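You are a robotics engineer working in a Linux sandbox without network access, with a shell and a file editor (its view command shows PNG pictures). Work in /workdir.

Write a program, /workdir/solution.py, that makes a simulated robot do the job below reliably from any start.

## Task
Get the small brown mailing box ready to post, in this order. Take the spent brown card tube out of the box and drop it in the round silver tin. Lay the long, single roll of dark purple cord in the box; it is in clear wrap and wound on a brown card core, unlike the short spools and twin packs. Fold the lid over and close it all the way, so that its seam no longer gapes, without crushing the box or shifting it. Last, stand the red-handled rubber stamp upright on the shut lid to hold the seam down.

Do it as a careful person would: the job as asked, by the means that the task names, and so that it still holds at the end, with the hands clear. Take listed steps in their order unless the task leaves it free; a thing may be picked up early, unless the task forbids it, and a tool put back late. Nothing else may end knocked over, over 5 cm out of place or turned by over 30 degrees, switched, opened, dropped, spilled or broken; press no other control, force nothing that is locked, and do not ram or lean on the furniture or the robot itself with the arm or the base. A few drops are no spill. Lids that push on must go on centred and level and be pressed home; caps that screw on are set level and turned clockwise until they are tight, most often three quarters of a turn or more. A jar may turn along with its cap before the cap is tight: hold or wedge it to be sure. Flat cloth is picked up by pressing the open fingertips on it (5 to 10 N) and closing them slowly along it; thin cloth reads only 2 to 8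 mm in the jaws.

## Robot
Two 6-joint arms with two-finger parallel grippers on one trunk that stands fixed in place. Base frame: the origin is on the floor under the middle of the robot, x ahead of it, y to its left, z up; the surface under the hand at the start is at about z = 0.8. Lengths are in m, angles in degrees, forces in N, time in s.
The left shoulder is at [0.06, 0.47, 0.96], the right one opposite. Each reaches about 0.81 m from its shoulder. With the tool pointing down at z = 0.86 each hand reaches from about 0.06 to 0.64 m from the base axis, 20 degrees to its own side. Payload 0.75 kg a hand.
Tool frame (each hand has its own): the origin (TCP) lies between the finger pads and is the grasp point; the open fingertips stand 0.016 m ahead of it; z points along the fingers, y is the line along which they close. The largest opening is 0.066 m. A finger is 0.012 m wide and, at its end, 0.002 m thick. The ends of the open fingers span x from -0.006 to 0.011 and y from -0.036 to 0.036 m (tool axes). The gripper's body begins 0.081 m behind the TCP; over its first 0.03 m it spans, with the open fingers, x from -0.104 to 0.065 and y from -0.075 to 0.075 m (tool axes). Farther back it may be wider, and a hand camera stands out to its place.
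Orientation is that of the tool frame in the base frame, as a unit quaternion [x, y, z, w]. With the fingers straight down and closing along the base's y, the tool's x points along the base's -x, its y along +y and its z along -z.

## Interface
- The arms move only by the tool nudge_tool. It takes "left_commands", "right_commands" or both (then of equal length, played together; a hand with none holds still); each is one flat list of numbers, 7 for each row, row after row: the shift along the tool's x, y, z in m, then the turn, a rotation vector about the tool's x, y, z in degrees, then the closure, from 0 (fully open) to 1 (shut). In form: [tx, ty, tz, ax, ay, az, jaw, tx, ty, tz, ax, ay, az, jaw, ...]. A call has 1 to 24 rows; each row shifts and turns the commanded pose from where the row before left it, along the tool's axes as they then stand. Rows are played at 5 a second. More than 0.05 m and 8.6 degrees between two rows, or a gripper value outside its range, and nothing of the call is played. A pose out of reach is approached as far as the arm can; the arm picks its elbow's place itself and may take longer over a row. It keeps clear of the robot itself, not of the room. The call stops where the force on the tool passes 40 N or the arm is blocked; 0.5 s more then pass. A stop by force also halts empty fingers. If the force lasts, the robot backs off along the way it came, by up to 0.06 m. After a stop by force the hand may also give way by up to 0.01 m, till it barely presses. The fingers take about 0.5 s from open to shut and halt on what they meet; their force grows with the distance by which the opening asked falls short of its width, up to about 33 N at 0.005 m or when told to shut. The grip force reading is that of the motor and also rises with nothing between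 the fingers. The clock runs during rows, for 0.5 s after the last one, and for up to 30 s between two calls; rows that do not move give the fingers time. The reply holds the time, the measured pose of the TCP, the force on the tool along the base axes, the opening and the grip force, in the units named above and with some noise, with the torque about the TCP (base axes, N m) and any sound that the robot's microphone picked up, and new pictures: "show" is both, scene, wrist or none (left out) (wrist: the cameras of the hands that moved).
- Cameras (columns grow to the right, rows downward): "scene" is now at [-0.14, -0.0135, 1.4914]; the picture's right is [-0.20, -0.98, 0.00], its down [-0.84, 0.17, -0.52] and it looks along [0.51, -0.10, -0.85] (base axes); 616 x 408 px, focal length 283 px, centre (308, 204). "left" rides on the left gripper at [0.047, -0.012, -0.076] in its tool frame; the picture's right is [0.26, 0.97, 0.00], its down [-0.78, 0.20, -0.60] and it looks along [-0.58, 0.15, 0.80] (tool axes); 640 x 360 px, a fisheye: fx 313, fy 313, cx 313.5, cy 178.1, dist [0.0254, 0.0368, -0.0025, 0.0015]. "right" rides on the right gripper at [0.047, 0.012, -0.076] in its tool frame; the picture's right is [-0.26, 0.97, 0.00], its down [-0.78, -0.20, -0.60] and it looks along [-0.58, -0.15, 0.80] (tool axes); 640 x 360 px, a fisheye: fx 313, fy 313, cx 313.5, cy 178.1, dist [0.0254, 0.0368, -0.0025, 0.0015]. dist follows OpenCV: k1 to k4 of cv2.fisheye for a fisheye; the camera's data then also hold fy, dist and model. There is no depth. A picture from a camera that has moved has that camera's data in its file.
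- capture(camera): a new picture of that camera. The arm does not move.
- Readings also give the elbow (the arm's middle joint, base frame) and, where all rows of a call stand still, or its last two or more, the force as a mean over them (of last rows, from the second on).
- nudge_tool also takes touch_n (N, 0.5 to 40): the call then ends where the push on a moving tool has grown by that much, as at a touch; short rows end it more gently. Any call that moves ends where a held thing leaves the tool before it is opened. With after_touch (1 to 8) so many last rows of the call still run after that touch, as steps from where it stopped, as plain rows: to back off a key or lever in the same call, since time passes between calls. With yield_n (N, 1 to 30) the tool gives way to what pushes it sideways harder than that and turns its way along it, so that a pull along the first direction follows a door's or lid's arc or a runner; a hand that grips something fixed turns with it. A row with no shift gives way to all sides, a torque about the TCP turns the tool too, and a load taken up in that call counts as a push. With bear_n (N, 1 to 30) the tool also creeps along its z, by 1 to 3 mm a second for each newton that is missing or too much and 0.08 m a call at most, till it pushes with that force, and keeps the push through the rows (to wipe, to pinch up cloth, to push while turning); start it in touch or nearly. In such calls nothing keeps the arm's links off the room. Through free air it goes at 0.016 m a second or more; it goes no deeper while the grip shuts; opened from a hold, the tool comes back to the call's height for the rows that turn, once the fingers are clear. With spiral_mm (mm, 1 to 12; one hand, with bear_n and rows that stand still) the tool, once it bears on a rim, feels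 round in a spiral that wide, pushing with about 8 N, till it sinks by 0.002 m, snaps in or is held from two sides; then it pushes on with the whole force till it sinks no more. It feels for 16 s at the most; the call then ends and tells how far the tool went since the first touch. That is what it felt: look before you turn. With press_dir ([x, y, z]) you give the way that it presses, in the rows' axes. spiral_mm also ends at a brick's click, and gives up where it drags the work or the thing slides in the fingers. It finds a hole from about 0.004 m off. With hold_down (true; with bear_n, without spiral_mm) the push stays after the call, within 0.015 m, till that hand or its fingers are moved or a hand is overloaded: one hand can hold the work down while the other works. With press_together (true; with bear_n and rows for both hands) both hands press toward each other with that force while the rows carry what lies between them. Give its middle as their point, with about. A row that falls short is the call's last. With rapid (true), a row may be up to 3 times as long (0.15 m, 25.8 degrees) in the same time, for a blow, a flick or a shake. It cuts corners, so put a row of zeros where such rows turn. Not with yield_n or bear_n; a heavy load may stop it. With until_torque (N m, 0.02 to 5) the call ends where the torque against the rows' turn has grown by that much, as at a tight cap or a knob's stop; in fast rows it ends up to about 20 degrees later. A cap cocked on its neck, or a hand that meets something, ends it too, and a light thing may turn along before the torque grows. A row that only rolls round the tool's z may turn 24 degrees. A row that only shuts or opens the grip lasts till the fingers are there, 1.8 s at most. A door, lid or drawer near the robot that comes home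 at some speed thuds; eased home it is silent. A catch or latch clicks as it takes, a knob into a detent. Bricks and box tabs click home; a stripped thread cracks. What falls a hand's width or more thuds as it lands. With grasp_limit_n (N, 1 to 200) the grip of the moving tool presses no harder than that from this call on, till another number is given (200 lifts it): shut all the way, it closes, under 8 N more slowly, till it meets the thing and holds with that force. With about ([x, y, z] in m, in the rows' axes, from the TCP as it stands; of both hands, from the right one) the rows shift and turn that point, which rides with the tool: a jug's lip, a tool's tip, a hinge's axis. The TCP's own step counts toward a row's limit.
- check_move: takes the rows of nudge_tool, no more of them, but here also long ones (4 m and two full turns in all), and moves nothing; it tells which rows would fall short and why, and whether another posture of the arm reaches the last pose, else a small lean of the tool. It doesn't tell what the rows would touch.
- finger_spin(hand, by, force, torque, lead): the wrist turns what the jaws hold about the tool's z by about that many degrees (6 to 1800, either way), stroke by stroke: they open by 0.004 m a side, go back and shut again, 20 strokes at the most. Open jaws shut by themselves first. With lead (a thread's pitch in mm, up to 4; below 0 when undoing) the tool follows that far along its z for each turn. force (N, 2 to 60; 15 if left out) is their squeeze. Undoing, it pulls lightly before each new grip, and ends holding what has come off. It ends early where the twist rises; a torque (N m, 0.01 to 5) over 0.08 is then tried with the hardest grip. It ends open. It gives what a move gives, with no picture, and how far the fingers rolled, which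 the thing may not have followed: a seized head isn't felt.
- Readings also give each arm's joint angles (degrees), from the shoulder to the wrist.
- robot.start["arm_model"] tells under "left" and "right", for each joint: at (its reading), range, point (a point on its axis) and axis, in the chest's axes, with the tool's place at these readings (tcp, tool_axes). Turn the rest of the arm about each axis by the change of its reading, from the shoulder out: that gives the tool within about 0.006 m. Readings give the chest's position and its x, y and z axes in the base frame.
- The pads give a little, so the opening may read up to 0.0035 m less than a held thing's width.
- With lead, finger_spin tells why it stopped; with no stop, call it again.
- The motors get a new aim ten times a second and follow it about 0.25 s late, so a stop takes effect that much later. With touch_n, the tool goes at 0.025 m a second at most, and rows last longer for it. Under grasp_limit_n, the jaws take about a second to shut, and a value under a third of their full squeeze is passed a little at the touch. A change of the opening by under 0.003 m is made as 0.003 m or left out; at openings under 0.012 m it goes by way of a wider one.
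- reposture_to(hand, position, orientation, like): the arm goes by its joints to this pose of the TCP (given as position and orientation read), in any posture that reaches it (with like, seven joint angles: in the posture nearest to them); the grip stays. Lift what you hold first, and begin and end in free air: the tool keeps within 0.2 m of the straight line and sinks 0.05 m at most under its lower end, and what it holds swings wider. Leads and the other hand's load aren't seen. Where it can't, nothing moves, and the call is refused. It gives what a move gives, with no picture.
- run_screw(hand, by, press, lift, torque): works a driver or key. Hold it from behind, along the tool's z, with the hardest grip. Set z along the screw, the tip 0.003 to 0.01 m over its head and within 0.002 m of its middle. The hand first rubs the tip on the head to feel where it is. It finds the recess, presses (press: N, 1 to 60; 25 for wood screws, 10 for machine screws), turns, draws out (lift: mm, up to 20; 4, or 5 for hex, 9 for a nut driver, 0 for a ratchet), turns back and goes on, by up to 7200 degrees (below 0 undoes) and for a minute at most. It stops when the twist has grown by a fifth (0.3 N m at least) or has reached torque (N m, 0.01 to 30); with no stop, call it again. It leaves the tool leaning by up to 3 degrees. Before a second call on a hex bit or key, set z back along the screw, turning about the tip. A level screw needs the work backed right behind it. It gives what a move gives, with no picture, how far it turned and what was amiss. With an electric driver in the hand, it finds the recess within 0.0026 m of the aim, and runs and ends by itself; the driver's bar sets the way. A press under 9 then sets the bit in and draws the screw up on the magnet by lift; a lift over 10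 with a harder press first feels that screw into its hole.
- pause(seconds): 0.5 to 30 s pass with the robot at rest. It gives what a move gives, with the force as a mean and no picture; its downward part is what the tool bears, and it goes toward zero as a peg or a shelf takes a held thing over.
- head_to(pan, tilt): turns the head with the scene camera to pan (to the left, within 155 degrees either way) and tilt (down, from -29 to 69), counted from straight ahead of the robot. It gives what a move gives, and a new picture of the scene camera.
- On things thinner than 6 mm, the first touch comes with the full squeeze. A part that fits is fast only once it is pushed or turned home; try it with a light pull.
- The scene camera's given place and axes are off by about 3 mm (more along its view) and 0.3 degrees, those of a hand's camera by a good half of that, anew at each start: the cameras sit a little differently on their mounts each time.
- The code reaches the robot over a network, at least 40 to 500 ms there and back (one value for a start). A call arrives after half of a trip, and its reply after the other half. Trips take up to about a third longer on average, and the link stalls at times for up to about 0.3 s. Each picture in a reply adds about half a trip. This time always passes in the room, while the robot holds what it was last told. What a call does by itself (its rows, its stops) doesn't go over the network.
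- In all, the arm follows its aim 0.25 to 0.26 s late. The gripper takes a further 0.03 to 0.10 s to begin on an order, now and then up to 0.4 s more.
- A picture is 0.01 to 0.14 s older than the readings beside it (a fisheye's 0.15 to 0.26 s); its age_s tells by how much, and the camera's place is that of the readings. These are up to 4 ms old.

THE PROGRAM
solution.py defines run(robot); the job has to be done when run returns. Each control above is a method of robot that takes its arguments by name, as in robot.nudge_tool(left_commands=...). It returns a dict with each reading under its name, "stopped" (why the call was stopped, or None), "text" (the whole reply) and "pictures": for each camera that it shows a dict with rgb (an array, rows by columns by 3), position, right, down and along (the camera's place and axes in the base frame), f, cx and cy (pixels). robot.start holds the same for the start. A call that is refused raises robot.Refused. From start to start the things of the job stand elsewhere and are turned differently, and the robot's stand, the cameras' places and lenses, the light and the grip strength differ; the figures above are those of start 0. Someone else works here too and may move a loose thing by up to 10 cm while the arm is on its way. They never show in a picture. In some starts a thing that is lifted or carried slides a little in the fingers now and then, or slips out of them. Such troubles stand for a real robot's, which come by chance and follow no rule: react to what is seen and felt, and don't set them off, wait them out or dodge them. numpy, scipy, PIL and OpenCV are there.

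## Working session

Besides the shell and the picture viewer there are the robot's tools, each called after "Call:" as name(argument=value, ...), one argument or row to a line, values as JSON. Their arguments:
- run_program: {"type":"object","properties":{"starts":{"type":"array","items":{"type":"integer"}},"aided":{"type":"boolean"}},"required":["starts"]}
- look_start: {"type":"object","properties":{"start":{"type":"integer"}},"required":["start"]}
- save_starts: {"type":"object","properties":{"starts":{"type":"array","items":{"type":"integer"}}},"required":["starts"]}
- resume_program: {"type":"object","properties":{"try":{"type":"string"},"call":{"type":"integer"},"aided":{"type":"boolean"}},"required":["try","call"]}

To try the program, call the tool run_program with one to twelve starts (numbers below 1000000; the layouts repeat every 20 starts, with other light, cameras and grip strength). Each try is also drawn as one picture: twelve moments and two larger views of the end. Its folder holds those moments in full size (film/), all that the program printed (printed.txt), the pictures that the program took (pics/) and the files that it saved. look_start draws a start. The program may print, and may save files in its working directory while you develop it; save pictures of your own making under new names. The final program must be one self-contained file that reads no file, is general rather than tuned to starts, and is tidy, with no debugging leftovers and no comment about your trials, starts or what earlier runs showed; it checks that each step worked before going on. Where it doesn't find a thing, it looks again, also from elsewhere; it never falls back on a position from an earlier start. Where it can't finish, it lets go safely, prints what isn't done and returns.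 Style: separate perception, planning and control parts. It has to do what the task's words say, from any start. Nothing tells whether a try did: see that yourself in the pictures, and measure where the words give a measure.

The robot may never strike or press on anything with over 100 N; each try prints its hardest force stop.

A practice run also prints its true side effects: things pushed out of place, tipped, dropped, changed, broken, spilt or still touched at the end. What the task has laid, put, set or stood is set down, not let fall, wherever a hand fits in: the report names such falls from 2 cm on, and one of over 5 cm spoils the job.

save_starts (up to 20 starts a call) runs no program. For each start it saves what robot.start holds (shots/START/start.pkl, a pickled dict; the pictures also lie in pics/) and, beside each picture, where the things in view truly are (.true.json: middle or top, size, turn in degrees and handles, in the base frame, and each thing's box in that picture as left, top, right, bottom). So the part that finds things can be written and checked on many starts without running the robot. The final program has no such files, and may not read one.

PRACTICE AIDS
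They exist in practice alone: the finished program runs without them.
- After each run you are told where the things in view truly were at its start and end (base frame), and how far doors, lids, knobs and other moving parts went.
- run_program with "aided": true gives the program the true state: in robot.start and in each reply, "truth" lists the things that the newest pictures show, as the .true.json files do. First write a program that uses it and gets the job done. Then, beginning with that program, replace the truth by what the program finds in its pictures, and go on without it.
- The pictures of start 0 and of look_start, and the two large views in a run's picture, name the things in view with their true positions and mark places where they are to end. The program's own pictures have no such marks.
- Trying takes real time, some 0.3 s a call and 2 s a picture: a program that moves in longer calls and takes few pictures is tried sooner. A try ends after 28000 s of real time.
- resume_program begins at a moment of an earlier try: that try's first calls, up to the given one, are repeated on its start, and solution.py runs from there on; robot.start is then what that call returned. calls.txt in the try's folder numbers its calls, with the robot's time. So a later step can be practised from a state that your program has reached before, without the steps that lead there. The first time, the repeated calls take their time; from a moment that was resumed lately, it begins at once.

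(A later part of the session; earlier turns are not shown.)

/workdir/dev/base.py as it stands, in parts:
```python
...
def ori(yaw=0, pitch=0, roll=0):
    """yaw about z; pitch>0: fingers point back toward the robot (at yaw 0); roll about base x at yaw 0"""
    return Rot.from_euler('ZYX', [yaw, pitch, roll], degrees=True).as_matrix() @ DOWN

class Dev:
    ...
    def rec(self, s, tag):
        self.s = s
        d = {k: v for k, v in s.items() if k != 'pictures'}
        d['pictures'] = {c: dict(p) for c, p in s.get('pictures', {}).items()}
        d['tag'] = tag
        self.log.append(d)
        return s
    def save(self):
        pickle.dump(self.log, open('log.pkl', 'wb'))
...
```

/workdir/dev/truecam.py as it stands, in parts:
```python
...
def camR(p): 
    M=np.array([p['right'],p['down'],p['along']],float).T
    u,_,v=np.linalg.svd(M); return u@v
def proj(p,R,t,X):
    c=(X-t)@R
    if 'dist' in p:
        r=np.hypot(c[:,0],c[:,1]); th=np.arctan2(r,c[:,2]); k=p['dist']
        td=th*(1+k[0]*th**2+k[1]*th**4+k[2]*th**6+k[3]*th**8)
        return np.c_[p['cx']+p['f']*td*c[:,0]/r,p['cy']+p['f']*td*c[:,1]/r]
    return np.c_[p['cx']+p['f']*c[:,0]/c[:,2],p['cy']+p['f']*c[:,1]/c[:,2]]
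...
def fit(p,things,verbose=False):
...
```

```bash
cd /workdir; cat > dev/truestart.py <<'E'
import sys; sys.path.insert(0,'dev')
from truecam import *
import json
for c in ('left','right','scene'):
  for s in range(20):
    d=pickle.load(open(f'shots/{s}/start.pkl','rb')); p=d['pictures'][c]
    f=fit(p,json.load(open(f'shots/{s}/pics/000_{c}.true.json'))['things'],verbose=(s==0))
    if f is None: continue
    x,e,n=f
    if c=='scene':
        if s<8: print(s,c,np.degrees(x[:3]).round(2),(x[3:]*1000).round(1),round(e,2),n)
        continue
    tcp=np.array(d[c+'_position'])
    dt=x[3:]+Rot.from_rotvec(x[:3]).apply(tcp-p['position'])-(tcp-p['position'])
    print(s,c,tcp.round(2),'rot',np.degrees(x[:3]).round(1),'cam',(x[3:]*1000).round(0),'tcp',(dt*1000).round(0),'rms',round(e,2),n)
E
python3 dev/truestart.py
```

```text
    wrapped purple cone [-10.2  -0.1   0.1   0.9]
    rubber stamp [ -0.4   9.8  -3.8 -14.9]
    kraft mailing box [13.8  7.4  3.8 -8.8]
    scrap tin [  1.6 -12.1  -0.9   0.5]
0 left [0.28 0.09 1.06] rot [ 5.8 -6.2  7.4] cam [-38. -45.   4.] tcp [-32. -31.  11.] rms 7.6 4
1 left [0.27 0.09 1.06] rot [-4.2 -0.3 -2.1] cam [ 5. 34. -5.] tcp [ 6. 27. -5.] rms 11.27 5
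2 left [0.28 0.08 1.06] rot [ 0.1 -7.1  4.6] cam [-45. -16.  -5.] tcp [-38. -11.   1.] rms 4.47 5
3 left [0.28 0.07 1.06] rot [ 4.2 -2.5  3.4] cam [-14. -21.  20.] tcp [-12. -13.  23.] rms 7.33 5
4 left [0.28 0.08 1.06] rot [ -2.  -11.3  -1.8] cam [-68.   6. -22.] tcp [-54.   2. -12.] rms 11.37 5
5 left [0.3  0.19 1.13] rot [ 1.7 -1.9 -0.3] cam [-21.   0.  12.] tcp [-19.   2.  14.] rms 6.32 5
6 left [0.28 0.08 1.06] rot [-1.5  1.7 -4.3] cam [-1. 14. 12.] tcp [-3.  8. 11.] rms 5.27 5
7 left [0.28 0.08 1.06] rot [0.1 2.6 3.7] cam [-4. 16. 13.] tcp [-8. 19. 11.] rms 6.35 4
8 left [0.31 0.18 1.1 ] rot [2.5 3.9 1.5] cam [23.  1. 28.] tcp [17.  6. 25.] rms 8.95 5
9 left [0.28 0.22 1.15] rot [-1.5 -1.4  2.8] cam [-24. -17.  18.] tcp [-23. -16.  19.] rms 4.22 5
10 left [0.38 0.28 1.06] rot [ -3.3 -22.   -2.6] cam [-107.   20.  -42.] tcp [-81.  13. -19.] rms 3.25 3
11 left [0.28 0.09 1.06] rot [ 0.5 -5.  -1. ] cam [-43.   2.  -7.] tcp [-36.   2.  -3.] rms 9.32 5
12 left [0.27 0.1  1.1 ] rot [ 2.7 -4.4  5.3] cam [-14. -19.  12.] tcp [-10. -11.  16.] rms 16.78 6
13 left [0.28 0.06 1.06] rot [ 3.  -3.7  3.5] cam [-22.  -8.  12.] tcp [-19.  -1.  16.] rms 7.69 5
14 left [0.27 0.11 1.06] rot [ -1.8 -13.3   2.5] cam [-72.  -4. -48.] tcp [-57.  -4. -36.] rms 6.63 4
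15 left [0.31 0.17 1.06] rot [ -3.6 -12.7   2.5] cam [-77.  -1. -26.] tcp [-62.  -3. -15.] rms 6.86 5
16 left [0.27 0.11 1.09] rot [ 3.9 -2.8  0.4] cam [-16. -10.  16.] tcp [-13.  -5.  19.] rms 14.45 5
17 left [0.36 0.22 1.07] rot [-17.5 -33.8  -1.4] cam [-137.   80. -153.] tcp [-102.   61. -115.] rms 6.56 4
18 left [0.38 0.24 1.06] rot [ -7.5 -16.5  -4. ] cam [-78.  82. -51.] tcp [-58.  70. -36.] rms 12.06 3
19 left [0.32 0.16 1.06] rot [ -4.9 -12.1  -1.5] cam [-72.  37. -37.] tcp [-57.  30. -26.] rms 10.48 5
    spent card core [-0.1 -2.  -2.  -2.7]
    wrapped purple cone [12.7 13.7 -4.7  5. ]
    rubber stamp [-10.9  -0.5   0.6   0.5]
    kraft mailing box [  2.9   1.1 -12.7   8.5]
    scrap tin [-6.9 -4.4  5.4  0.9]
    navy twin pack [ 5.1 -4.4  4.1 -0.7]
0 right [ 0.31 -0.17  1.06] rot [ 2.2 -1.8 -5.5] cam [-3.  4.  3.] tcp [-1.  3.  4.] rms 6.25 6
1 right [ 0.35 -0.23  1.07] rot [-6.  -6.2 -0.6] cam [-31.  30.  26.] tcp [-24.  22.  33.] rms 12.59 5
2 right [ 0.26 -0.12  1.1 ] rot [-1.5  2.1 -3.6] cam [20. 13. 17.] tcp [16.  9. 16.] rms 9.8 4
3 right [ 0.31 -0.17  1.07] rot [-0.5 -7.3 -2.9] cam [-41.  -0. -13.] tcp [-32.  -3.  -7.] rms 7.8 5
4 right [ 0.3  -0.19  1.12] rot [ 0.8  0.2 -3. ] cam [-1.  6.  7.] tcp [-2.  5.  7.] rms 5.5 5
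5 right [ 0.28 -0.08  1.06] rot [-0.8 -3.1  1.7] cam [-10.   8.  20.] tcp [-6.  8. 23.] rms 8.77 5
6 right [ 0.32 -0.14  1.06] rot [-1.6  4.7 -1.6] cam [18.  0. 18.] tcp [12. -3. 14.] rms 7.32 6
7 right [ 0.31 -0.17  1.06] rot [ -1.  -10.2  -2. ] cam [-53.  12. -13.] tcp [-41.   9.  -4.] rms 9.23 5
8 right [ 0.28 -0.08  1.06] rot [ 0.5  3.8 -1.8] cam [29. -5. 23.] tcp [23. -6. 20.] rms 9.3 5
9 right [ 0.28 -0.06  1.06] rot [-2.4  8.6 -3.8] cam [58.  4. 40.] tcp [45. -2. 35.] rms 10.24 6
10 right [ 0.28 -0.06  1.06] rot [-0.9 17.4 -2.5] cam [96.  9. 67.] tcp [71.  6. 56.] rms 8.75 3
11 right [ 0.26 -0.12  1.09] rot [ 2.3 15.7 -1.5] cam [113. -30.  31.] tcp [ 90. -28.  21.] rms 9.74 4
12 right [ 0.36 -0.22  1.07] rot [-3.1  5.  -5.5] cam [18. 32. 28.] tcp [ 9. 24. 26.] rms 11.16 6
13 right [ 0.35 -0.23  1.06] rot [-2.3 -7.2 -1.9] cam [-36.  20.  -0.] tcp [-27.  15.   7.] rms 12.44 5
14 right [ 0.31 -0.17  1.1 ] rot [  1.2 -21.4  -0.7] cam [-122.   17.  -64.] tcp [-98.  18. -42.] rms 11.55 5
15 right [ 0.28 -0.08  1.06] rot [-3.  -0.9 -4.9] cam [13. 20. 22.] tcp [13. 12. 24.] rms 11.97 5
16 right [ 0.36 -0.22  1.06] rot [-5.7  1.2 -3.1] cam [11. 23. 11.] tcp [ 8. 13. 12.] rms 14.18 6
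17 right [ 0.27 -0.11  1.09] rot [ 0.8  6.8 -5.7] cam [35. 14. 33.] tcp [24. 11. 28.] rms 7.98 4
18 right [ 0.27 -0.1   1.09] rot [-0.5  8.  -0.7] cam [65. -2. 42.] tcp [54. -3. 36.] rms 10.51 3
19 right [ 0.27 -0.11  1.06] rot [-0.8 13.  -0.4] cam [68. -5. 42.] tcp [50. -7. 33.] rms 14.55 4
    wrapped purple cone [-0.8 -4.7  1.2  0.9]
    rubber stamp [-1.2 -3.   1.2  1. ]
    kraft mailing box [ 0.8  0.3 -0.3  0.4]
    scrap tin [-0.3 -0.2 -0.1 -0. ]
    navy twin pack [ 1.1  0.4 -1.2 -0.2]
0 scene [1.75 0.82 0.74] [ -0.9 -29.9  18.4] 1.44 5
1 scene [-0.67  2.82  0.01] [17.5  8.3 60.6] 2.65 5
2 scene [-0.02 -1.91 -1.5 ] [-41.2  23.4  11.9] 2.24 4
3 scene [ 1.12 -0.69  0.84] [-20.1 -17.2   5.7] 1.92 4
4 scene [ 1.76 -0.17  0.7 ] [ -9.1 -18.   16. ] 2.47 4
5 scene [ 0.11  0.81 -0.04] [-12.2   0.9  39.6] 2.42 4
6 scene [ 0.92  1.45 -0.01] [  6.2 -14.8  32.9] 2.14 5
7 scene [-0.07  0.33  0.04] [-15.9   3.9  32. ] 2.9 4
```

```bash
cd /workdir; python3 - <<'E'
import cv2,numpy as np
P='runs/003_start0/pics/'
def c(f,x,y,w,h,W=640):
    im=cv2.imread(f)[y:y+h,x:x+w]; return cv2.resize(im,(W,int(W*h/w)),interpolation=cv2.INTER_CUBIC)
r1=np.hstack([c(P+'005_scene.png',225,160,180,110,1280)[:640][:480], c(P+'006_right.png',260,0,213,160)[:480]])
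r2=np.hstack([c(P+'012_right.png',240,30,280,210),c(P+'013_right.png',230,30,280,210),c(P+'019_right.png',220,20,160,120)])
r3=np.hstack([c('shots/1/pics/000_left.png',70,20,220,165),c('shots/1/pics/000_left.png',270,110,130,98)[:480],c('shots/2/pics/000_right.png',360,30,200,150)])
cv2.imwrite('dev/m.png',np.vstack([r1,r2,r3]))
E
```

```text
(no output)
```

View /workdir/dev/m.png

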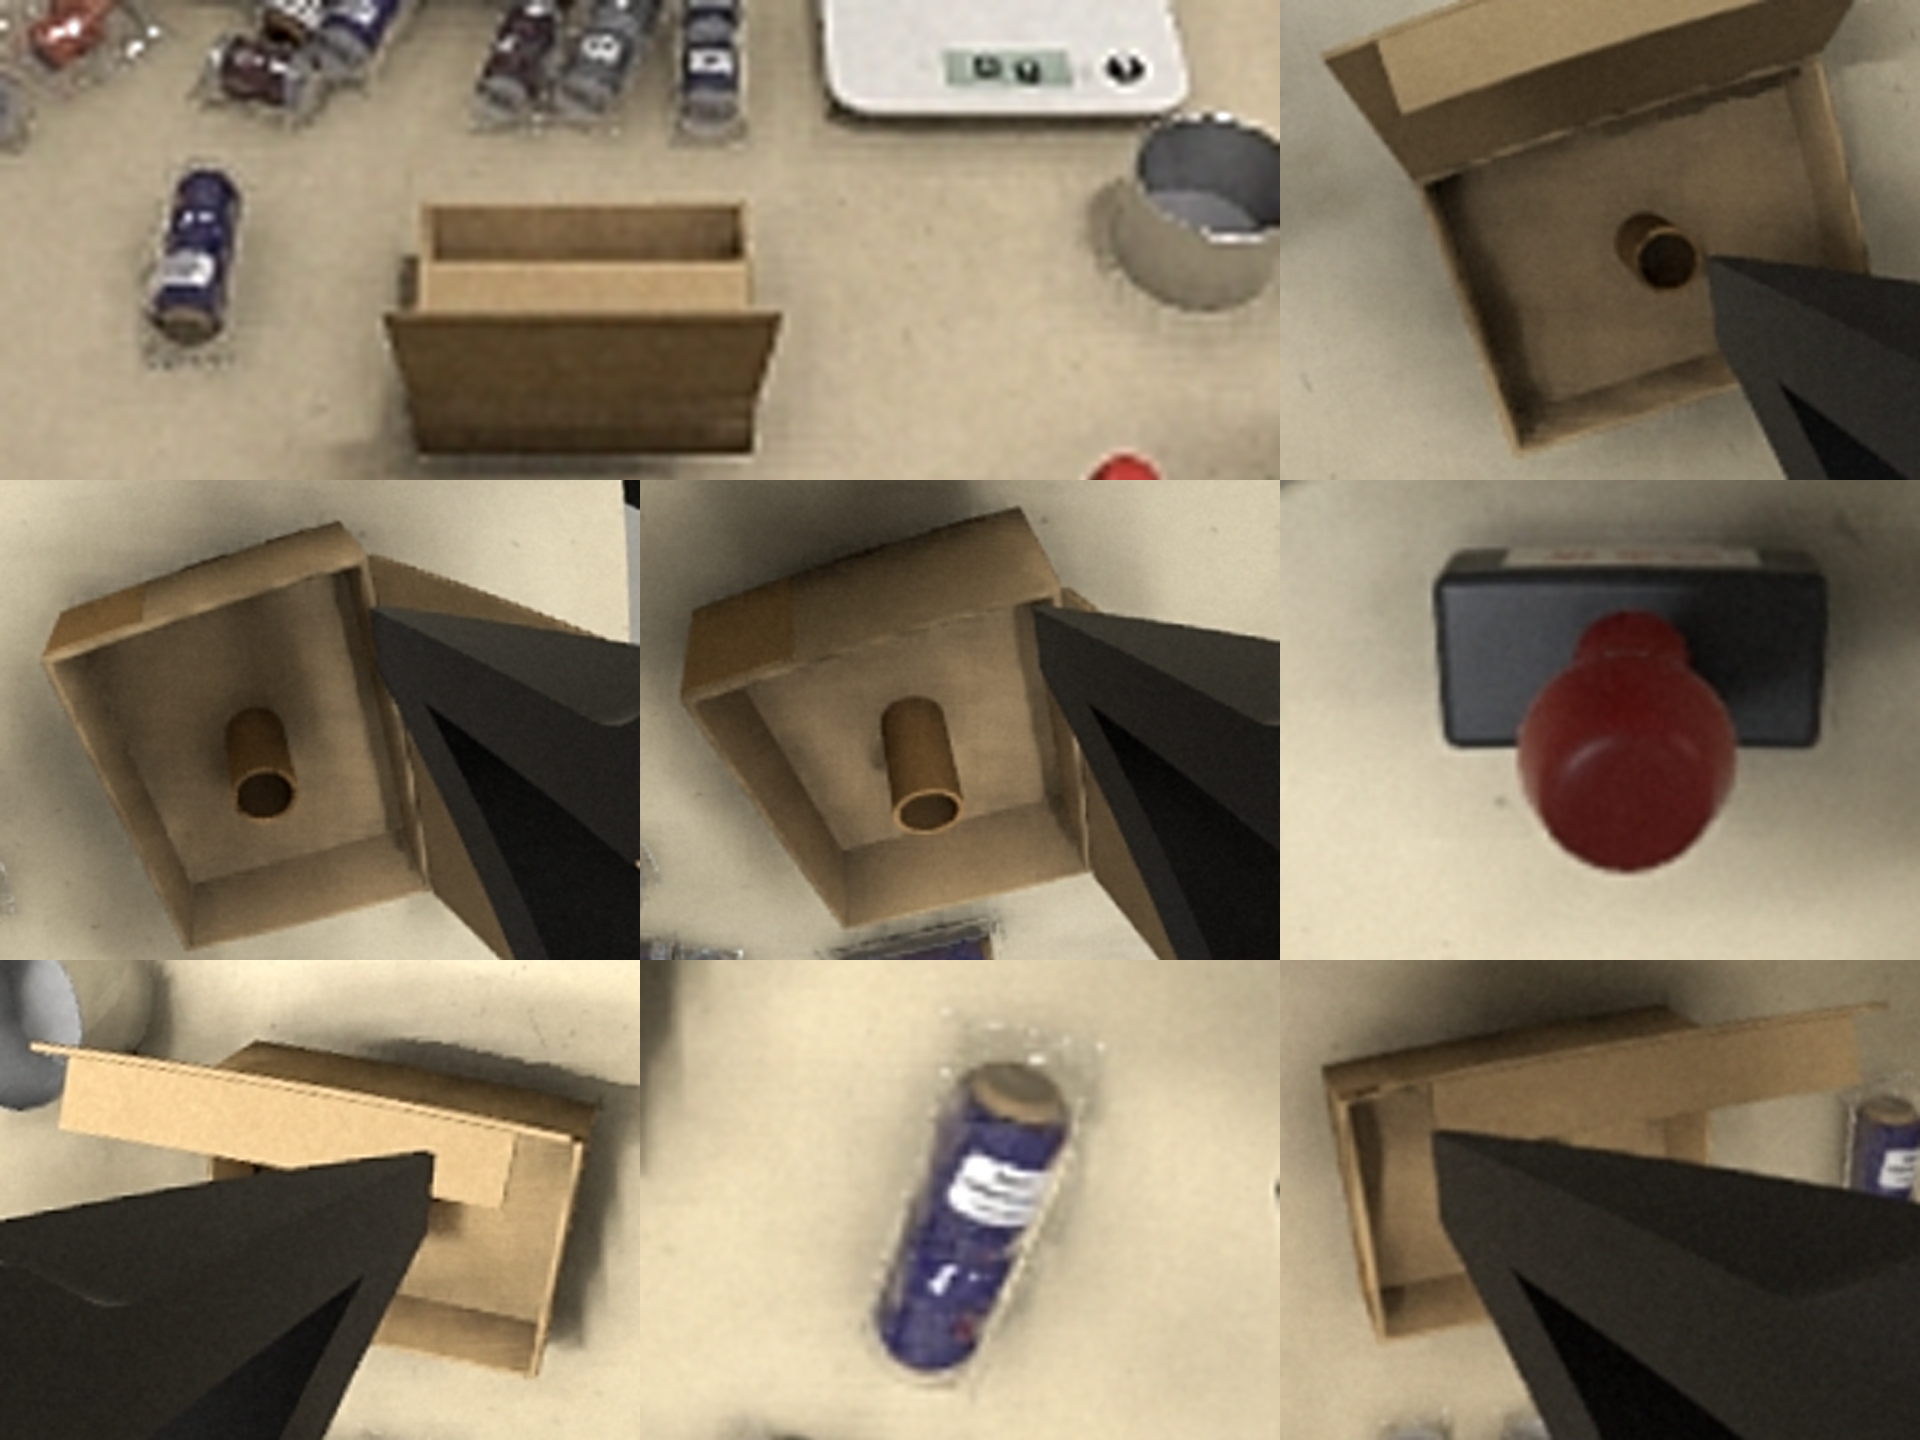

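```bash
cd /workdir; cat > dev/efit.py <<'E'
"""offline ground-truth camera fits on the box (development only)"""
import sys,pickle,cv2,itertools,numpy as np
sys.path.insert(0,'dev')
from truecam import camR,proj
from scipy.spatial.transform import Rotation as Rot
from scipy.optimize import least_squares
from scipy import ndimage as ndi
LID=dict(L=0.104,W=0.070,T=0.002,FI=0.004,FL=0.024,FW=0.059)
def box_parts(c,yaw,ang,P=LID):
    """list of (R, centre, half) ; box x: hinge->front"""
    Rb=Rot.from_euler('z',yaw,degrees=True).as_matrix(); c=np.array([c[0],c[1],0.8])
    ps=[(Rb,c+Rb@[0,0,0.002],[.052,.07,.002])]
    for sx in(-1,1): ps.append((Rb,c+Rb@[sx*.0505,0,.021],[.0015,.07,.021]))
    for sy in(-1,1): ps.append((Rb,c+Rb@[0,sy*.0685,.021],[.052,.0015,.021]))
    Rl=Rb@Rot.from_euler('y',-ang,degrees=True).as_matrix(); h=c+Rb@[-.052,0,.043]
    ps.append((Rl,h+Rl@[P['L']/2,0,0],[P['L']/2,P['W'],P['T']/2]))
    ps.append((Rl,h+Rl@[P['L']-P['FI'],0,-P['FL']/2],[.0005,P['FW'],P['FL']/2]))
    return [(R,c,np.array(h)) for R,c,h in ps]
def hit(ps,o,d):
    best=np.full(len(d),np.inf)
    for R,c,h in ps:
        ol=(o-c)@R; dl=d@R; dl=np.where(abs(dl)<1e-9,1e-9,dl)
        t1=(-h-ol)/dl; t2=(h-ol)/dl
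        a=np.minimum(t1,t2).max(1); b=np.maximum(t1,t2).min(1)
        best=np.where((a<=b)&(a>0),np.minimum(best,a),best)
    return best
def box_edges(c,yaw,ang,P=LID):
    Rb=Rot.from_euler('z',yaw,degrees=True).as_matrix(); c=np.array([c[0],c[1],0.8])
    E=[]
    def loop(R,o,pts,kind,closed=True):
        pts=[o+R@np.array(p) for p in pts]
        for i in range(len(pts)-(0 if closed else 1)): E.append((pts[i],pts[(i+1)%len(pts)],kind))
    S=[(-1,-1),(1,-1),(1,1),(-1,1)]
    for z in(0,.042): loop(Rb,c,[(a*.052,b*.07,z) for a,b in S],'sil')
    for a,b in S: loop(Rb,c,[(a*.052,b*.07,0),(a*.052,b*.07,.042)],'sil',False)
    loop(Rb,c,[(a*.049,b*.067,.004) for a,b in S],'in')
    Rl=Rb@Rot.from_euler('y',-ang,degrees=True).as_matrix(); h=c+Rb@[-.052,0,.043]
    for z in(-1,1): loop(Rl,h,[(0,-P['W'],z*P['T']/2),(P['L'],-P['W'],z*P['T']/2),(P['L'],P['W'],z*P['T']/2),(0,P['W'],z*P['T']/2)],'lid',False)
    x=P['L']-P['FI']
    loop(Rl,h,[(x,-P['FW'],0),(x,-P['FW'],-P['FL']),(x,P['FW'],-P['FL']),(x,P['FW'],0)],'flap',False)
    return E
def samples(E,ps,o,step=0.004):
    X=[];T=[];K=[]
    for a,b,k in E:
        n=max(2,int(np.linalg.norm(b-a)/step))
        for u in (np.arange(n)+.5)/n: X.append(a+(b-a)*u);T.append((b-a)/np.linalg.norm(b-a));K.append(k)
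    X=np.array(X);T=np.array(T);K=np.array(K)
    d=X-o; r=np.linalg.norm(d,axis=1); d/=r[:,None]
    vis=hit(ps,o,d)>r-0.0015
    N=np.cross(T,d); N/=np.linalg.norm(N,axis=1)[:,None]+1e-12
    h1=np.isfinite(hit(ps,o,X+N*.0006-o)); h2=np.isfinite(hit(ps,o,X-N*.0006-o))
    sil=h1!=h2; N=np.where((h1&~h2)[:,None],-N,N)
    keep=(sil)|(vis&h1&h2&((K=='in')|(K=='flap')))
    return X[keep],N[keep],sil[keep],K[keep]
def finger_mask(rgb):
    g=cv2.GaussianBlur(rgb,(0,0),1.2).astype(np.float32)
    m=((g.max(2)<95)&((g.max(2)-g.min(2))<0.22*g.max(2)+5)).astype(np.uint8)
    m=cv2.morphologyEx(m,cv2.MORPH_OPEN,np.ones((7,7),np.uint8))
    n,l,st,_=cv2.connectedComponentsWithStats(m)
    return cv2.dilate((np.isin(l,[i for i in range(1,n) if st[i,4]>6000])).astype(np.uint8),np.ones((9,9),np.uint8))>0
def fit_cam(p,c,yaw,ang,tcp,draw=None,x0=None,use=('sil','lid','in','flap')):
    rgb=p['rgb']; R0,t0=camR(p),np.array(p['position'],float)
    L=np.log(rgb.astype(np.float32)+8); F=L[...,2]-0.6*L[...,0]; G=L.mean(2)
    fm=finger_mask(rgb); H,W=F.shape
    ps=box_parts(c,yaw,ang); E=box_edges(c,yaw,ang)
    def pose(x):
        Q=Rot.from_rotvec(x[:3]).as_matrix(); return Q@R0,tcp+Q@(t0-tcp)+x[3:6]
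    def geo(x):
        R,t=pose(x); X,N,sil,K=samples(E,ps,t); u=proj(p,R,t,X); n=proj(p,R,t,X+N*1e-4)-u; n/=np.linalg.norm(n,axis=1)[:,None]
        return X,u,n,sil,K
    x=np.zeros(6) if x0 is None else x0.copy()
    if x0 is None:
        X,u,n,sil,K=geo(x); X,n=X[sil],n[sil]
        Fb=cv2.GaussianBlur(F,(0,0),2.5); gx=cv2.Sobel(Fb,5,1,0)/8; gy=cv2.Sobel(Fb,5,0,1)/8
        big=cv2.dilate(fm.astype(np.uint8),np.ones((7,7)))>0; gx[big]=0; gy[big]=0
        best=-1e9
        for a in itertools.product(np.arange(-7,7.1,.7),np.arange(-7,7.1,.7),np.arange(-6,6.1,2)):
            xx=np.r_[R0@np.radians(a),0,0,0]; u=np.round(proj(p,*pose(xx),X)).astype(int)
            ok=(u[:,0]>=0)&(u[:,0]<W)&(u[:,1]>=0)&(u[:,1]<H); v=u[ok]
            sc=np.clip(gx[v[:,1],v[:,0]]*n[ok,0]+gy[v[:,1],v[:,0]]*n[ok,1],-.01,.025).sum()
            if sc>best: best,x=sc,xx
    Fs=cv2.GaussianBlur(F,(0,0),.8); Gs=cv2.GaussianBlur(G,(0,0),1.0)
    for rng in (10,7,5,4,3,3):
        X,u,n,sil,K=geo(x)
        s=np.arange(-rng-1,rng+1.01,.25); P=u[:,None]+n[:,None]*s[None,:,None]
        ok=(P[...,0].min(1)>1)&(P[...,0].max(1)<W-2)&(P[...,1].min(1)>1)&(P[...,1].max(1)<H-2)
        ok&=ndi.map_coordinates(fm.astype(np.float32),[u[:,1],u[:,0]],order=0,mode='nearest')<.5
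        ok&=np.isin(K,use)
        if rng>4: ok&=sil
        f=ndi.map_coordinates(Fs,[P[...,1],P[...,0]],order=1,mode='nearest'); g=ndi.map_coordinates(Gs,[P[...,1],P[...,0]],order=1,mode='nearest')
        sc=np.where(sil[:,None],f[:,8:]-f[:,:-8],abs(g[:,8:]-g[:,:-8])); ss=s[4:-4]
        j=(sc*np.exp(-.5*(ss/rng)**2)).argmax(1); v=sc[np.arange(len(j)),j]; ok&=(v>0.03)
        tg=u+n*ss[j][:,None]; w=np.where(sil,1,.4)*np.clip(v/.08,0,1)
        def res(x): return np.r_[(w*((proj(p,*pose(x),X)-tg)*n).sum(1))[ok],x[3:]/0.02]
        r=least_squares(res,x,loss='cauchy',f_scale=max(.5,rng/5),x_scale=[.01]*3+[.003]*3); x=r.x
    e=r.fun[:-3]; J=r.jac; cov=np.linalg.inv(J.T@J)*1.0
    if draw is not None:
        im=cv2.resize(rgb[...,::-1],None,fx=2,fy=2,interpolation=cv2.INTER_CUBIC)
        X,u,n,sil,K=geo(x)
        for q,s_ in zip(u,sil): cv2.circle(im,tuple(np.round((q*2+.5)*4).astype(int)),3,(0,255,0) if s_ else (255,255,0),-1,cv2.LINE_AA,2)
        draw.append(im)
    return x,np.median(abs(e)),ok.sum(),np.sqrt(np.diag(cov))
if __name__=='__main__':
    log=pickle.load(open(sys.argv[1],'rb')); D=[]
    bx=[t for t in log[0]['truth'] if t['name']=='mailing box lid'][0]['pivot']; c=(bx[0]+.052,bx[1])
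    for i,s in enumerate(log):
        for h,p in s['pictures'].items():
            if h=='scene' : continue
            tcp=np.array(s[h+'_position'])
            u=proj(p,camR(p),np.array(p['position']),np.array([[*c,.82]]))[0]
            if not(20<u[0]<620 and 0<u[1]<340): continue
            x,e,n,sd=fit_cam(p,c,0,110,tcp,D)
            print(i,h,tcp.round(2),'rot',np.degrees(x[:3]).round(1),'tcp',(x[3:]*1000).round(1),'e',round(e,2),n,'sd',np.degrees(sd[:3]).round(1),(sd[3:]*1000).round(1),np.round(s[h+'_joint angles']).astype(int))
    while len(D)%3: D.append(D[0]*0)
    cv2.imwrite('dev/m.png',cv2.resize(np.vstack([np.hstack(D[i:i+3]) for i in range(0,len(D),3)]),None,fx=.5,fy=.5,interpolation=cv2.INTER_AREA))
    pickle.dump(D,open('dev/D.pkl','wb'))
E
time python3 dev/efit.py runs/003_start0/log.pkl; python3 - <<'E'
import pickle,cv2,numpy as np
D=pickle.load(open('/workdir/dev/D.pkl','rb'))
cv2.imwrite('/workdir/dev/m.png',np.vstack([np.hstack([D[2][0:480,450:1090],D[7][40:520,450:1090],D[8][40:520,450:1090]]),np.hstack([D[1][0:480,100:740],D[-4][40:520,200:840],D[-3][40:520,200:840]])]))
E
```

```text
0 right [ 0.31 -0.17  1.06] rot [ 2.8 -0.4 -5.2] tcp [5.2 0.6 2.1] e 0.24 124 sd [0.4 0.2 0.3] [1.1 1.6 1.9] [50  7  0 80  0 94 50]
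0 left [0.28 0.09 1.06] rot [-4.3 -0.   0.9] tcp [ 5.2 32.4 -2. ] e 0.36 173 sd [0.6 0.2 0.2] [1.  3.1 0.8] [60 17  0 67  0 97 60]
5 right [ 0.35 -0.07  1.06] rot [ 2.6 -6.2 -6.9] tcp [-17.    6.   17.5] e 0.5 204 sd [0.4 0.4 0.3] [1.1 1.4 2. ] [ 50  48   0  15  13 126  56]
6 right [ 0.35 -0.07  1.06] rot [ 0.  -2.1 -5.7] tcp [-1.6  9.7  1.1] e 0.38 173 sd [0.4 0.4 0.3] [1.3 1.4 2.1] [ 50  48   0  15  13 125  56]
7 right [ 0.35 -0.06  1.06] rot [-2.3  1.9 -6.9] tcp [11.3 17.2 16.2] e 0.43 220 sd [0.5 0.3 0.3] [1.3 1.8 1.4] [ 50  48   0  15  13 125  56]
8 right [ 0.36 -0.06  1.04] rot [-0.9 -1.9 -6.1] tcp [-7.4  9.6 18.5] e 0.38 163 sd [0.5 0.5 0.2] [2.  2.  1.5] [ 50  48   0  19  13 122  55]
9 right [ 0.36 -0.06  1.03] rot [-0.6 -2.3 -6.8] tcp [-5.8 12.8 17.2] e 0.32 175 sd [0.5 0.4 0.2] [1.3 1.8 1.5] [ 50  51   0  15  13 124  53]
10 right [ 0.39 -0.1   0.97] rot [ 1.6 -1.6 -5.5] tcp [-4.   4.2  2.8] e 0.2 217 sd [0.2 0.4 0.2] [1.2 0.6 0.8] [ 48  30   0  64   0  87 -42]
11 right [ 0.39 -0.12  0.92] rot [ 1.6 -0.4 -5.5] tcp [-2.7  1.   3.5] e 0.23 185 sd [0.2 0.3 0.2] [0.6 0.4 0.7] [ 42  21   0  89  13  60 -53]
12 right [ 0.39 -0.1   1.01] rot [ 1.6 -3.3 -5.3] tcp [-6.3  6.2  3. ] e 0.21 188 sd [0.9 0.6 0.3] [2.4 2.9 2.4] [ 51  37   0  44  -9 108 -40]
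13 right [ 0.35 -0.25  0.99] rot [-0.7 -1.5 -7.6] tcp [-8.6 12.2 13.8] e 0.11 26 sd [1.6 2.2 3.6] [13.1  9.6 11.1] [38  3  0 99  0 79 -8]
14 right [ 0.35 -0.25  1.01] rot [-0.7 -2.4 -5.5] tcp [-0.4  4.   0.1] e 0.11 59 sd [1.9 1.3 1. ] [ 7.1  2.6 15.1] [31 11  0 88 10 97 31]
16 right [ 0.27 -0.2   0.94] rot [ 1.4 -3.8 -5.3] tcp [-8.1  7.6 -0.1] e 0.15 47 sd [2.2 3.6 1.1] [ 2.1  2.7 17.9] [ 52   2   0 111   0  68  52]
17 right [ 0.25 -0.4   1.08] rot [ 0.7 -2.4 -5.5] tcp [-3.7 -2.2  7.3] e 0.22 136 sd [0.8 0.9 0.5] [6.1 4.5 5.4] [ 19 -30   0 115   1  95  19]
18 left [0.38 0.18 1.03] rot [-3.3  0.8  3.8] tcp [  3.6   8.3 -35. ] e 0.35 108 sd [1.2 1.1 0.5] [4.7 2.9 5.7] [ 38  23   0  65   9 104  39]
21 left [0.42 0.12 0.99] rot [-2.8 -3.9  4.3] tcp [-11.2  13.6 -10. ] e 0.28 113 sd [0.7 0.5 0.3] [1.9 1.9 2.5] [44 30  0 58  0 92 -1]
22 left [0.4  0.1  0.98] rot [0.7 0.2 3.4] tcp [ 0.3  4.7 -0.8] e 0.26 222 sd [0.3 0.4 0.2] [1.5 0.7 1.1] [ 48  31   0  61   0  88 -42]
23 left [0.4  0.12 0.9 ] rot [0.6 1.4 2.6] tcp [-0.9  2.9 -3.6] e 0.24 199 sd [0.3 0.3 0.2] [0.7 0.4 0.9] [ 42  24   0  87  12  61 -54]
24 left [0.41 0.04 1.01] rot [-0.7  1.4  3.2] tcp [ 7.  10.2 -8.5] e 0.44 160 sd [0.3 0.6 0.3] [1.6 1.2 1. ] [ 51  50   0  20   0 108 -39]
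25 left [0.3  0.35 1.05] rot [-13.7   1.   -8.1] tcp [  79.2   24.5 -109.3] e 0.35 69 sd [4.4 1.3 2.1] [16.3 10.5 27.9] [ 27 -16   0 109   0  87  27]
real	0m7.947s
user	0m7.583s
sys	0m0.388s
```

View /workdir/dev/m.png

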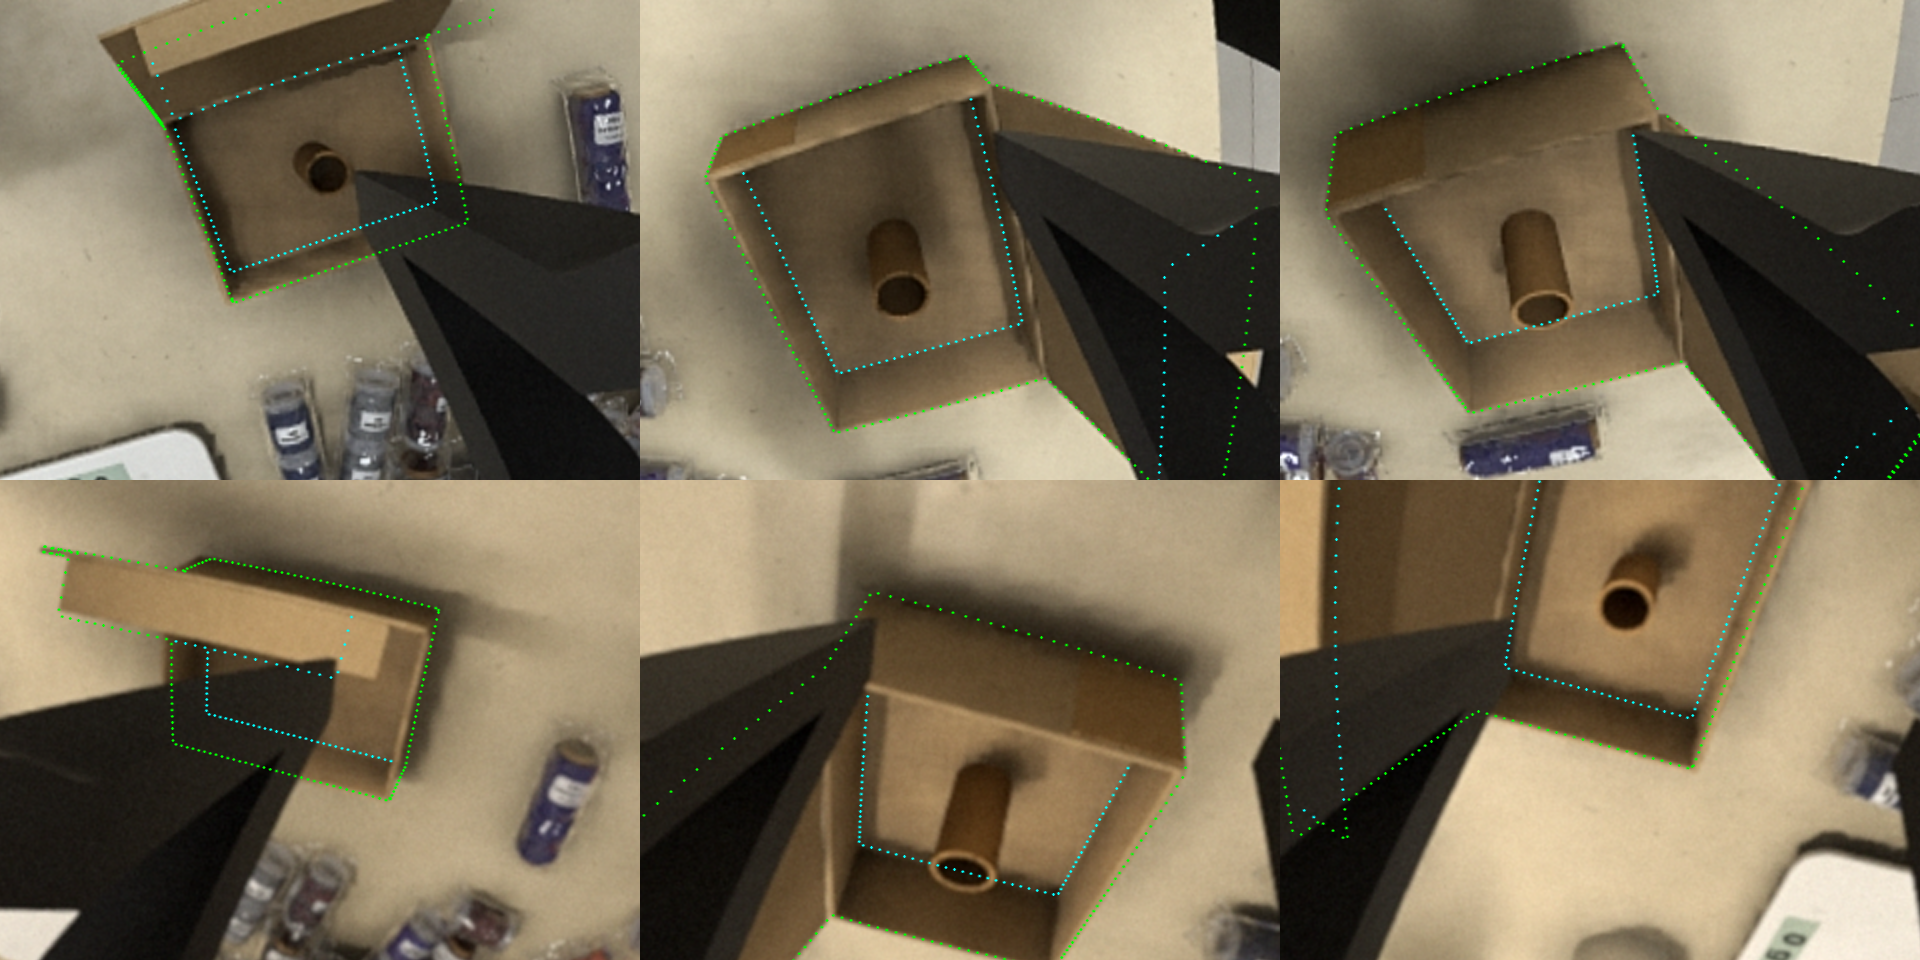

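```bash
cd /workdir; ls runs/003_start0/film; python3 -c "
import cv2,glob
for f in sorted(glob.glob('runs/003_start0/film/*.png'))[:2]+['runs/003_start0/film.png']: print(f,cv2.imread(f).shape)"
```

```text
00_0s.png
01_5s.png
02_6s.png
03_7s.png
04_12s.png
05_12s.png
06_26s.png
07_33s.png
08_39s.png
09_46s.png
10_51s.png
11_51s.png
runs/003_start0/film/00_0s.png (400, 640, 3)
runs/003_start0/film/01_5s.png (400, 640, 3)
runs/003_start0/film.png (1000, 1280, 3)
```

View /workdir/runs/003_start0/film.png

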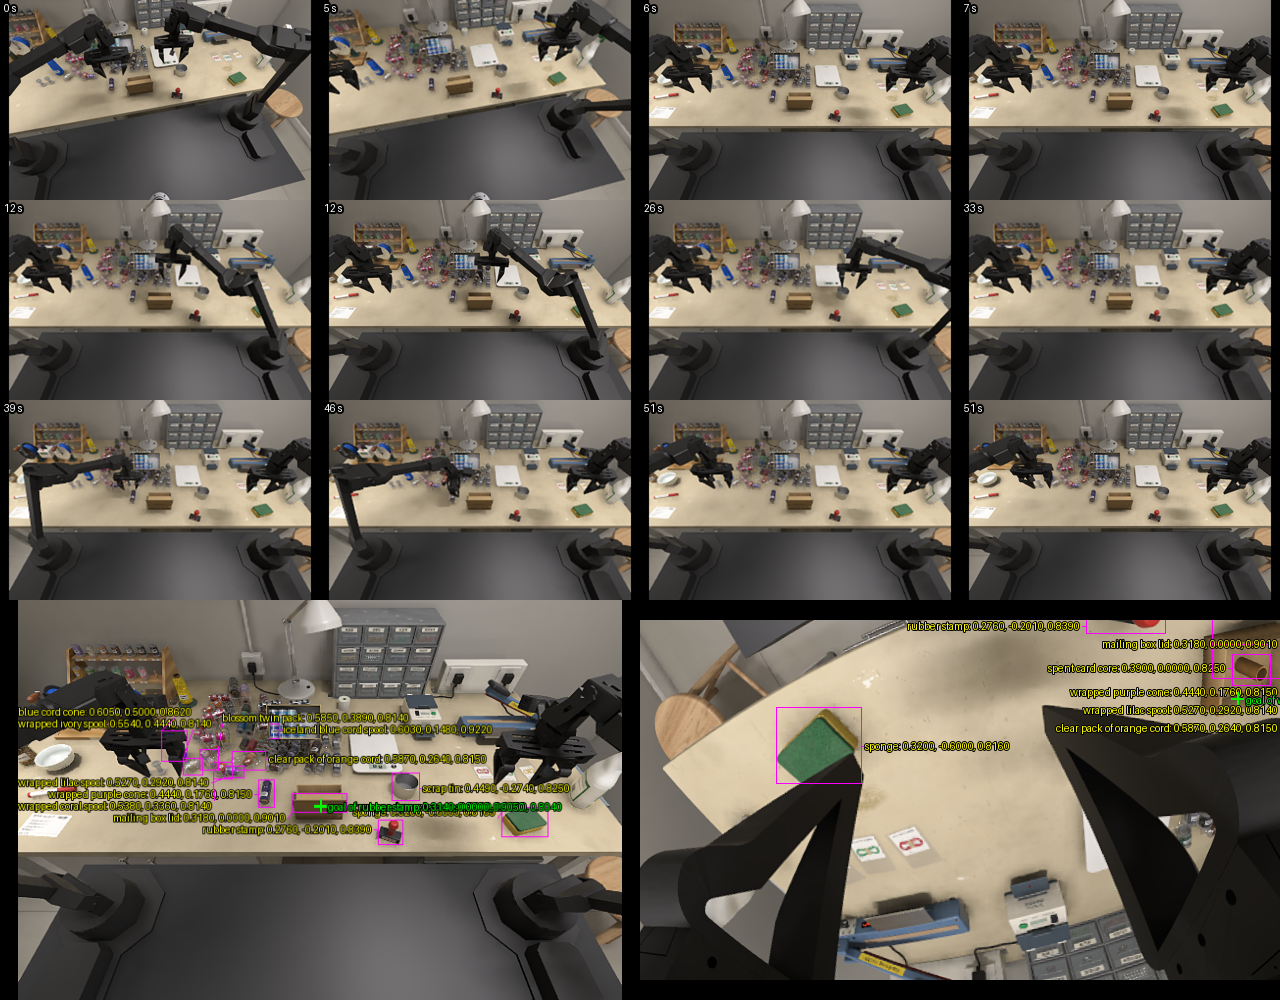

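```bash
cd /workdir; cat > dev/exp2.py <<'E'
def run(robot):
    d = Dev(robot)
    cmd = {h: d.pose(h) for h in ('left', 'right')}
    def go(h, p, R, step=0.03, turn=7., hold=0, show='none', tag='', **kw):
        p0, R0 = cmd[h]; p = np.array(p, float)
        rv = Rot.from_matrix(R0.T @ R).as_rotvec()
        n = int(max(1, np.ceil(np.linalg.norm(p - p0) / step), np.ceil(np.degrees(np.linalg.norm(rv)) / turn)))
        rows = []
        for i in range(n):
            Ri = R0 @ Rot.from_rotvec(rv * i / n).as_matrix()
            rows.append([*(Ri.T @ (p - p0) / n), *np.degrees(rv / n), d.jaw[h]])
        rows += [[0] * 6 + [d.jaw[h]]] * hold
        for i in range(0, len(rows), 24):
            s = robot.nudge_tool(**{h + '_commands': [float(x) for r in rows[i:i + 24] for x in r]}, show=show if i + 24 >= len(rows) else 'none', **kw)
        cmd[h] = (p, R)
        d.rec(s, tag); d.log[-1]['cmd'] = (h, p, R)
        q, Q = d.pose(h)
        print(h, tag, p.round(4), 'err', ((q - p) * 1000).round(1), np.degrees(Rot.from_matrix(Q @ R.T).as_rotvec()).round(1), 'F', s[h + '_force'], s['stopped'], [k for k in s if 'reach' in k])
    def wait(h, t):
        s = d.rec(robot.pause(seconds=t), 'pause'); d.log[-1]['cmd'] = (h, *cmd[h])
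        q, Q = d.pose(h); print('  pause', t, ((q - cmd[h][0]) * 1000).round(1), s[h + '_force'])
    rng = np.random.default_rng(0)
    go('left', [0.25, 0.40, 1.08], ori())
    h = 'right'; R = ori(90, -20); p = np.array([0.39, -0.12, 0.95])
    go(h, p, R)
    for t in (0.5, 1, 2, 4, 8, 16): wait(h, t)
    for ax, n in ((2, -1), (2, 1), (0, 1), (0, -1), (1, 1), (1, -1)):
        for i in range(5):
            p = p + np.eye(3)[ax] * n * 0.004
            go(h, p, R, hold=1, tag='step')
    for i in range(25):
        go(h, np.array([0.36, -0.16, 0.97]) + rng.uniform(-1, 1, 3) * [0.06, 0.06, 0.03], ori(60 + rng.uniform(-30, 30), -15 + rng.uniform(-10, 10), rng.uniform(-10, 10)), hold=int(rng.integers(0, 3)), tag='rand')
    go(h, [0.15, -0.12, 1.1], ori(90, -45))
    s = robot.head_to(pan=-10, tilt=50); d.rec(s, 'head')
    go(h, [0.06, -0.02, 1.27], ori(90, -90), show='scene', tag='show')
    go(h, [0.06, -0.02, 1.27], ori(90, -90) @ Rot.from_euler('z', 45, degrees=True).as_matrix(), show='scene', tag='show')
    go(h, [0.06, -0.02, 1.27], ori(90, -90) @ Rot.from_euler('z', -45, degrees=True).as_matrix(), show='scene', tag='show')
    d.jaw[h] = 1.
    go(h, [0.06, -0.02, 1.27], ori(90, -90) @ Rot.from_euler('z', -45, degrees=True).as_matrix(), hold=5, show='both', tag='show')
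    d.jaw[h] = .5
    go(h, [0.06, -0.02, 1.27], ori(90, -90) @ Rot.from_euler('z', -45, degrees=True).as_matrix(), hold=5, show='both', tag='show')
    d.save()
E
cat dev/base.py dev/exp2.py > solution.py
```

```text
(no output)
```

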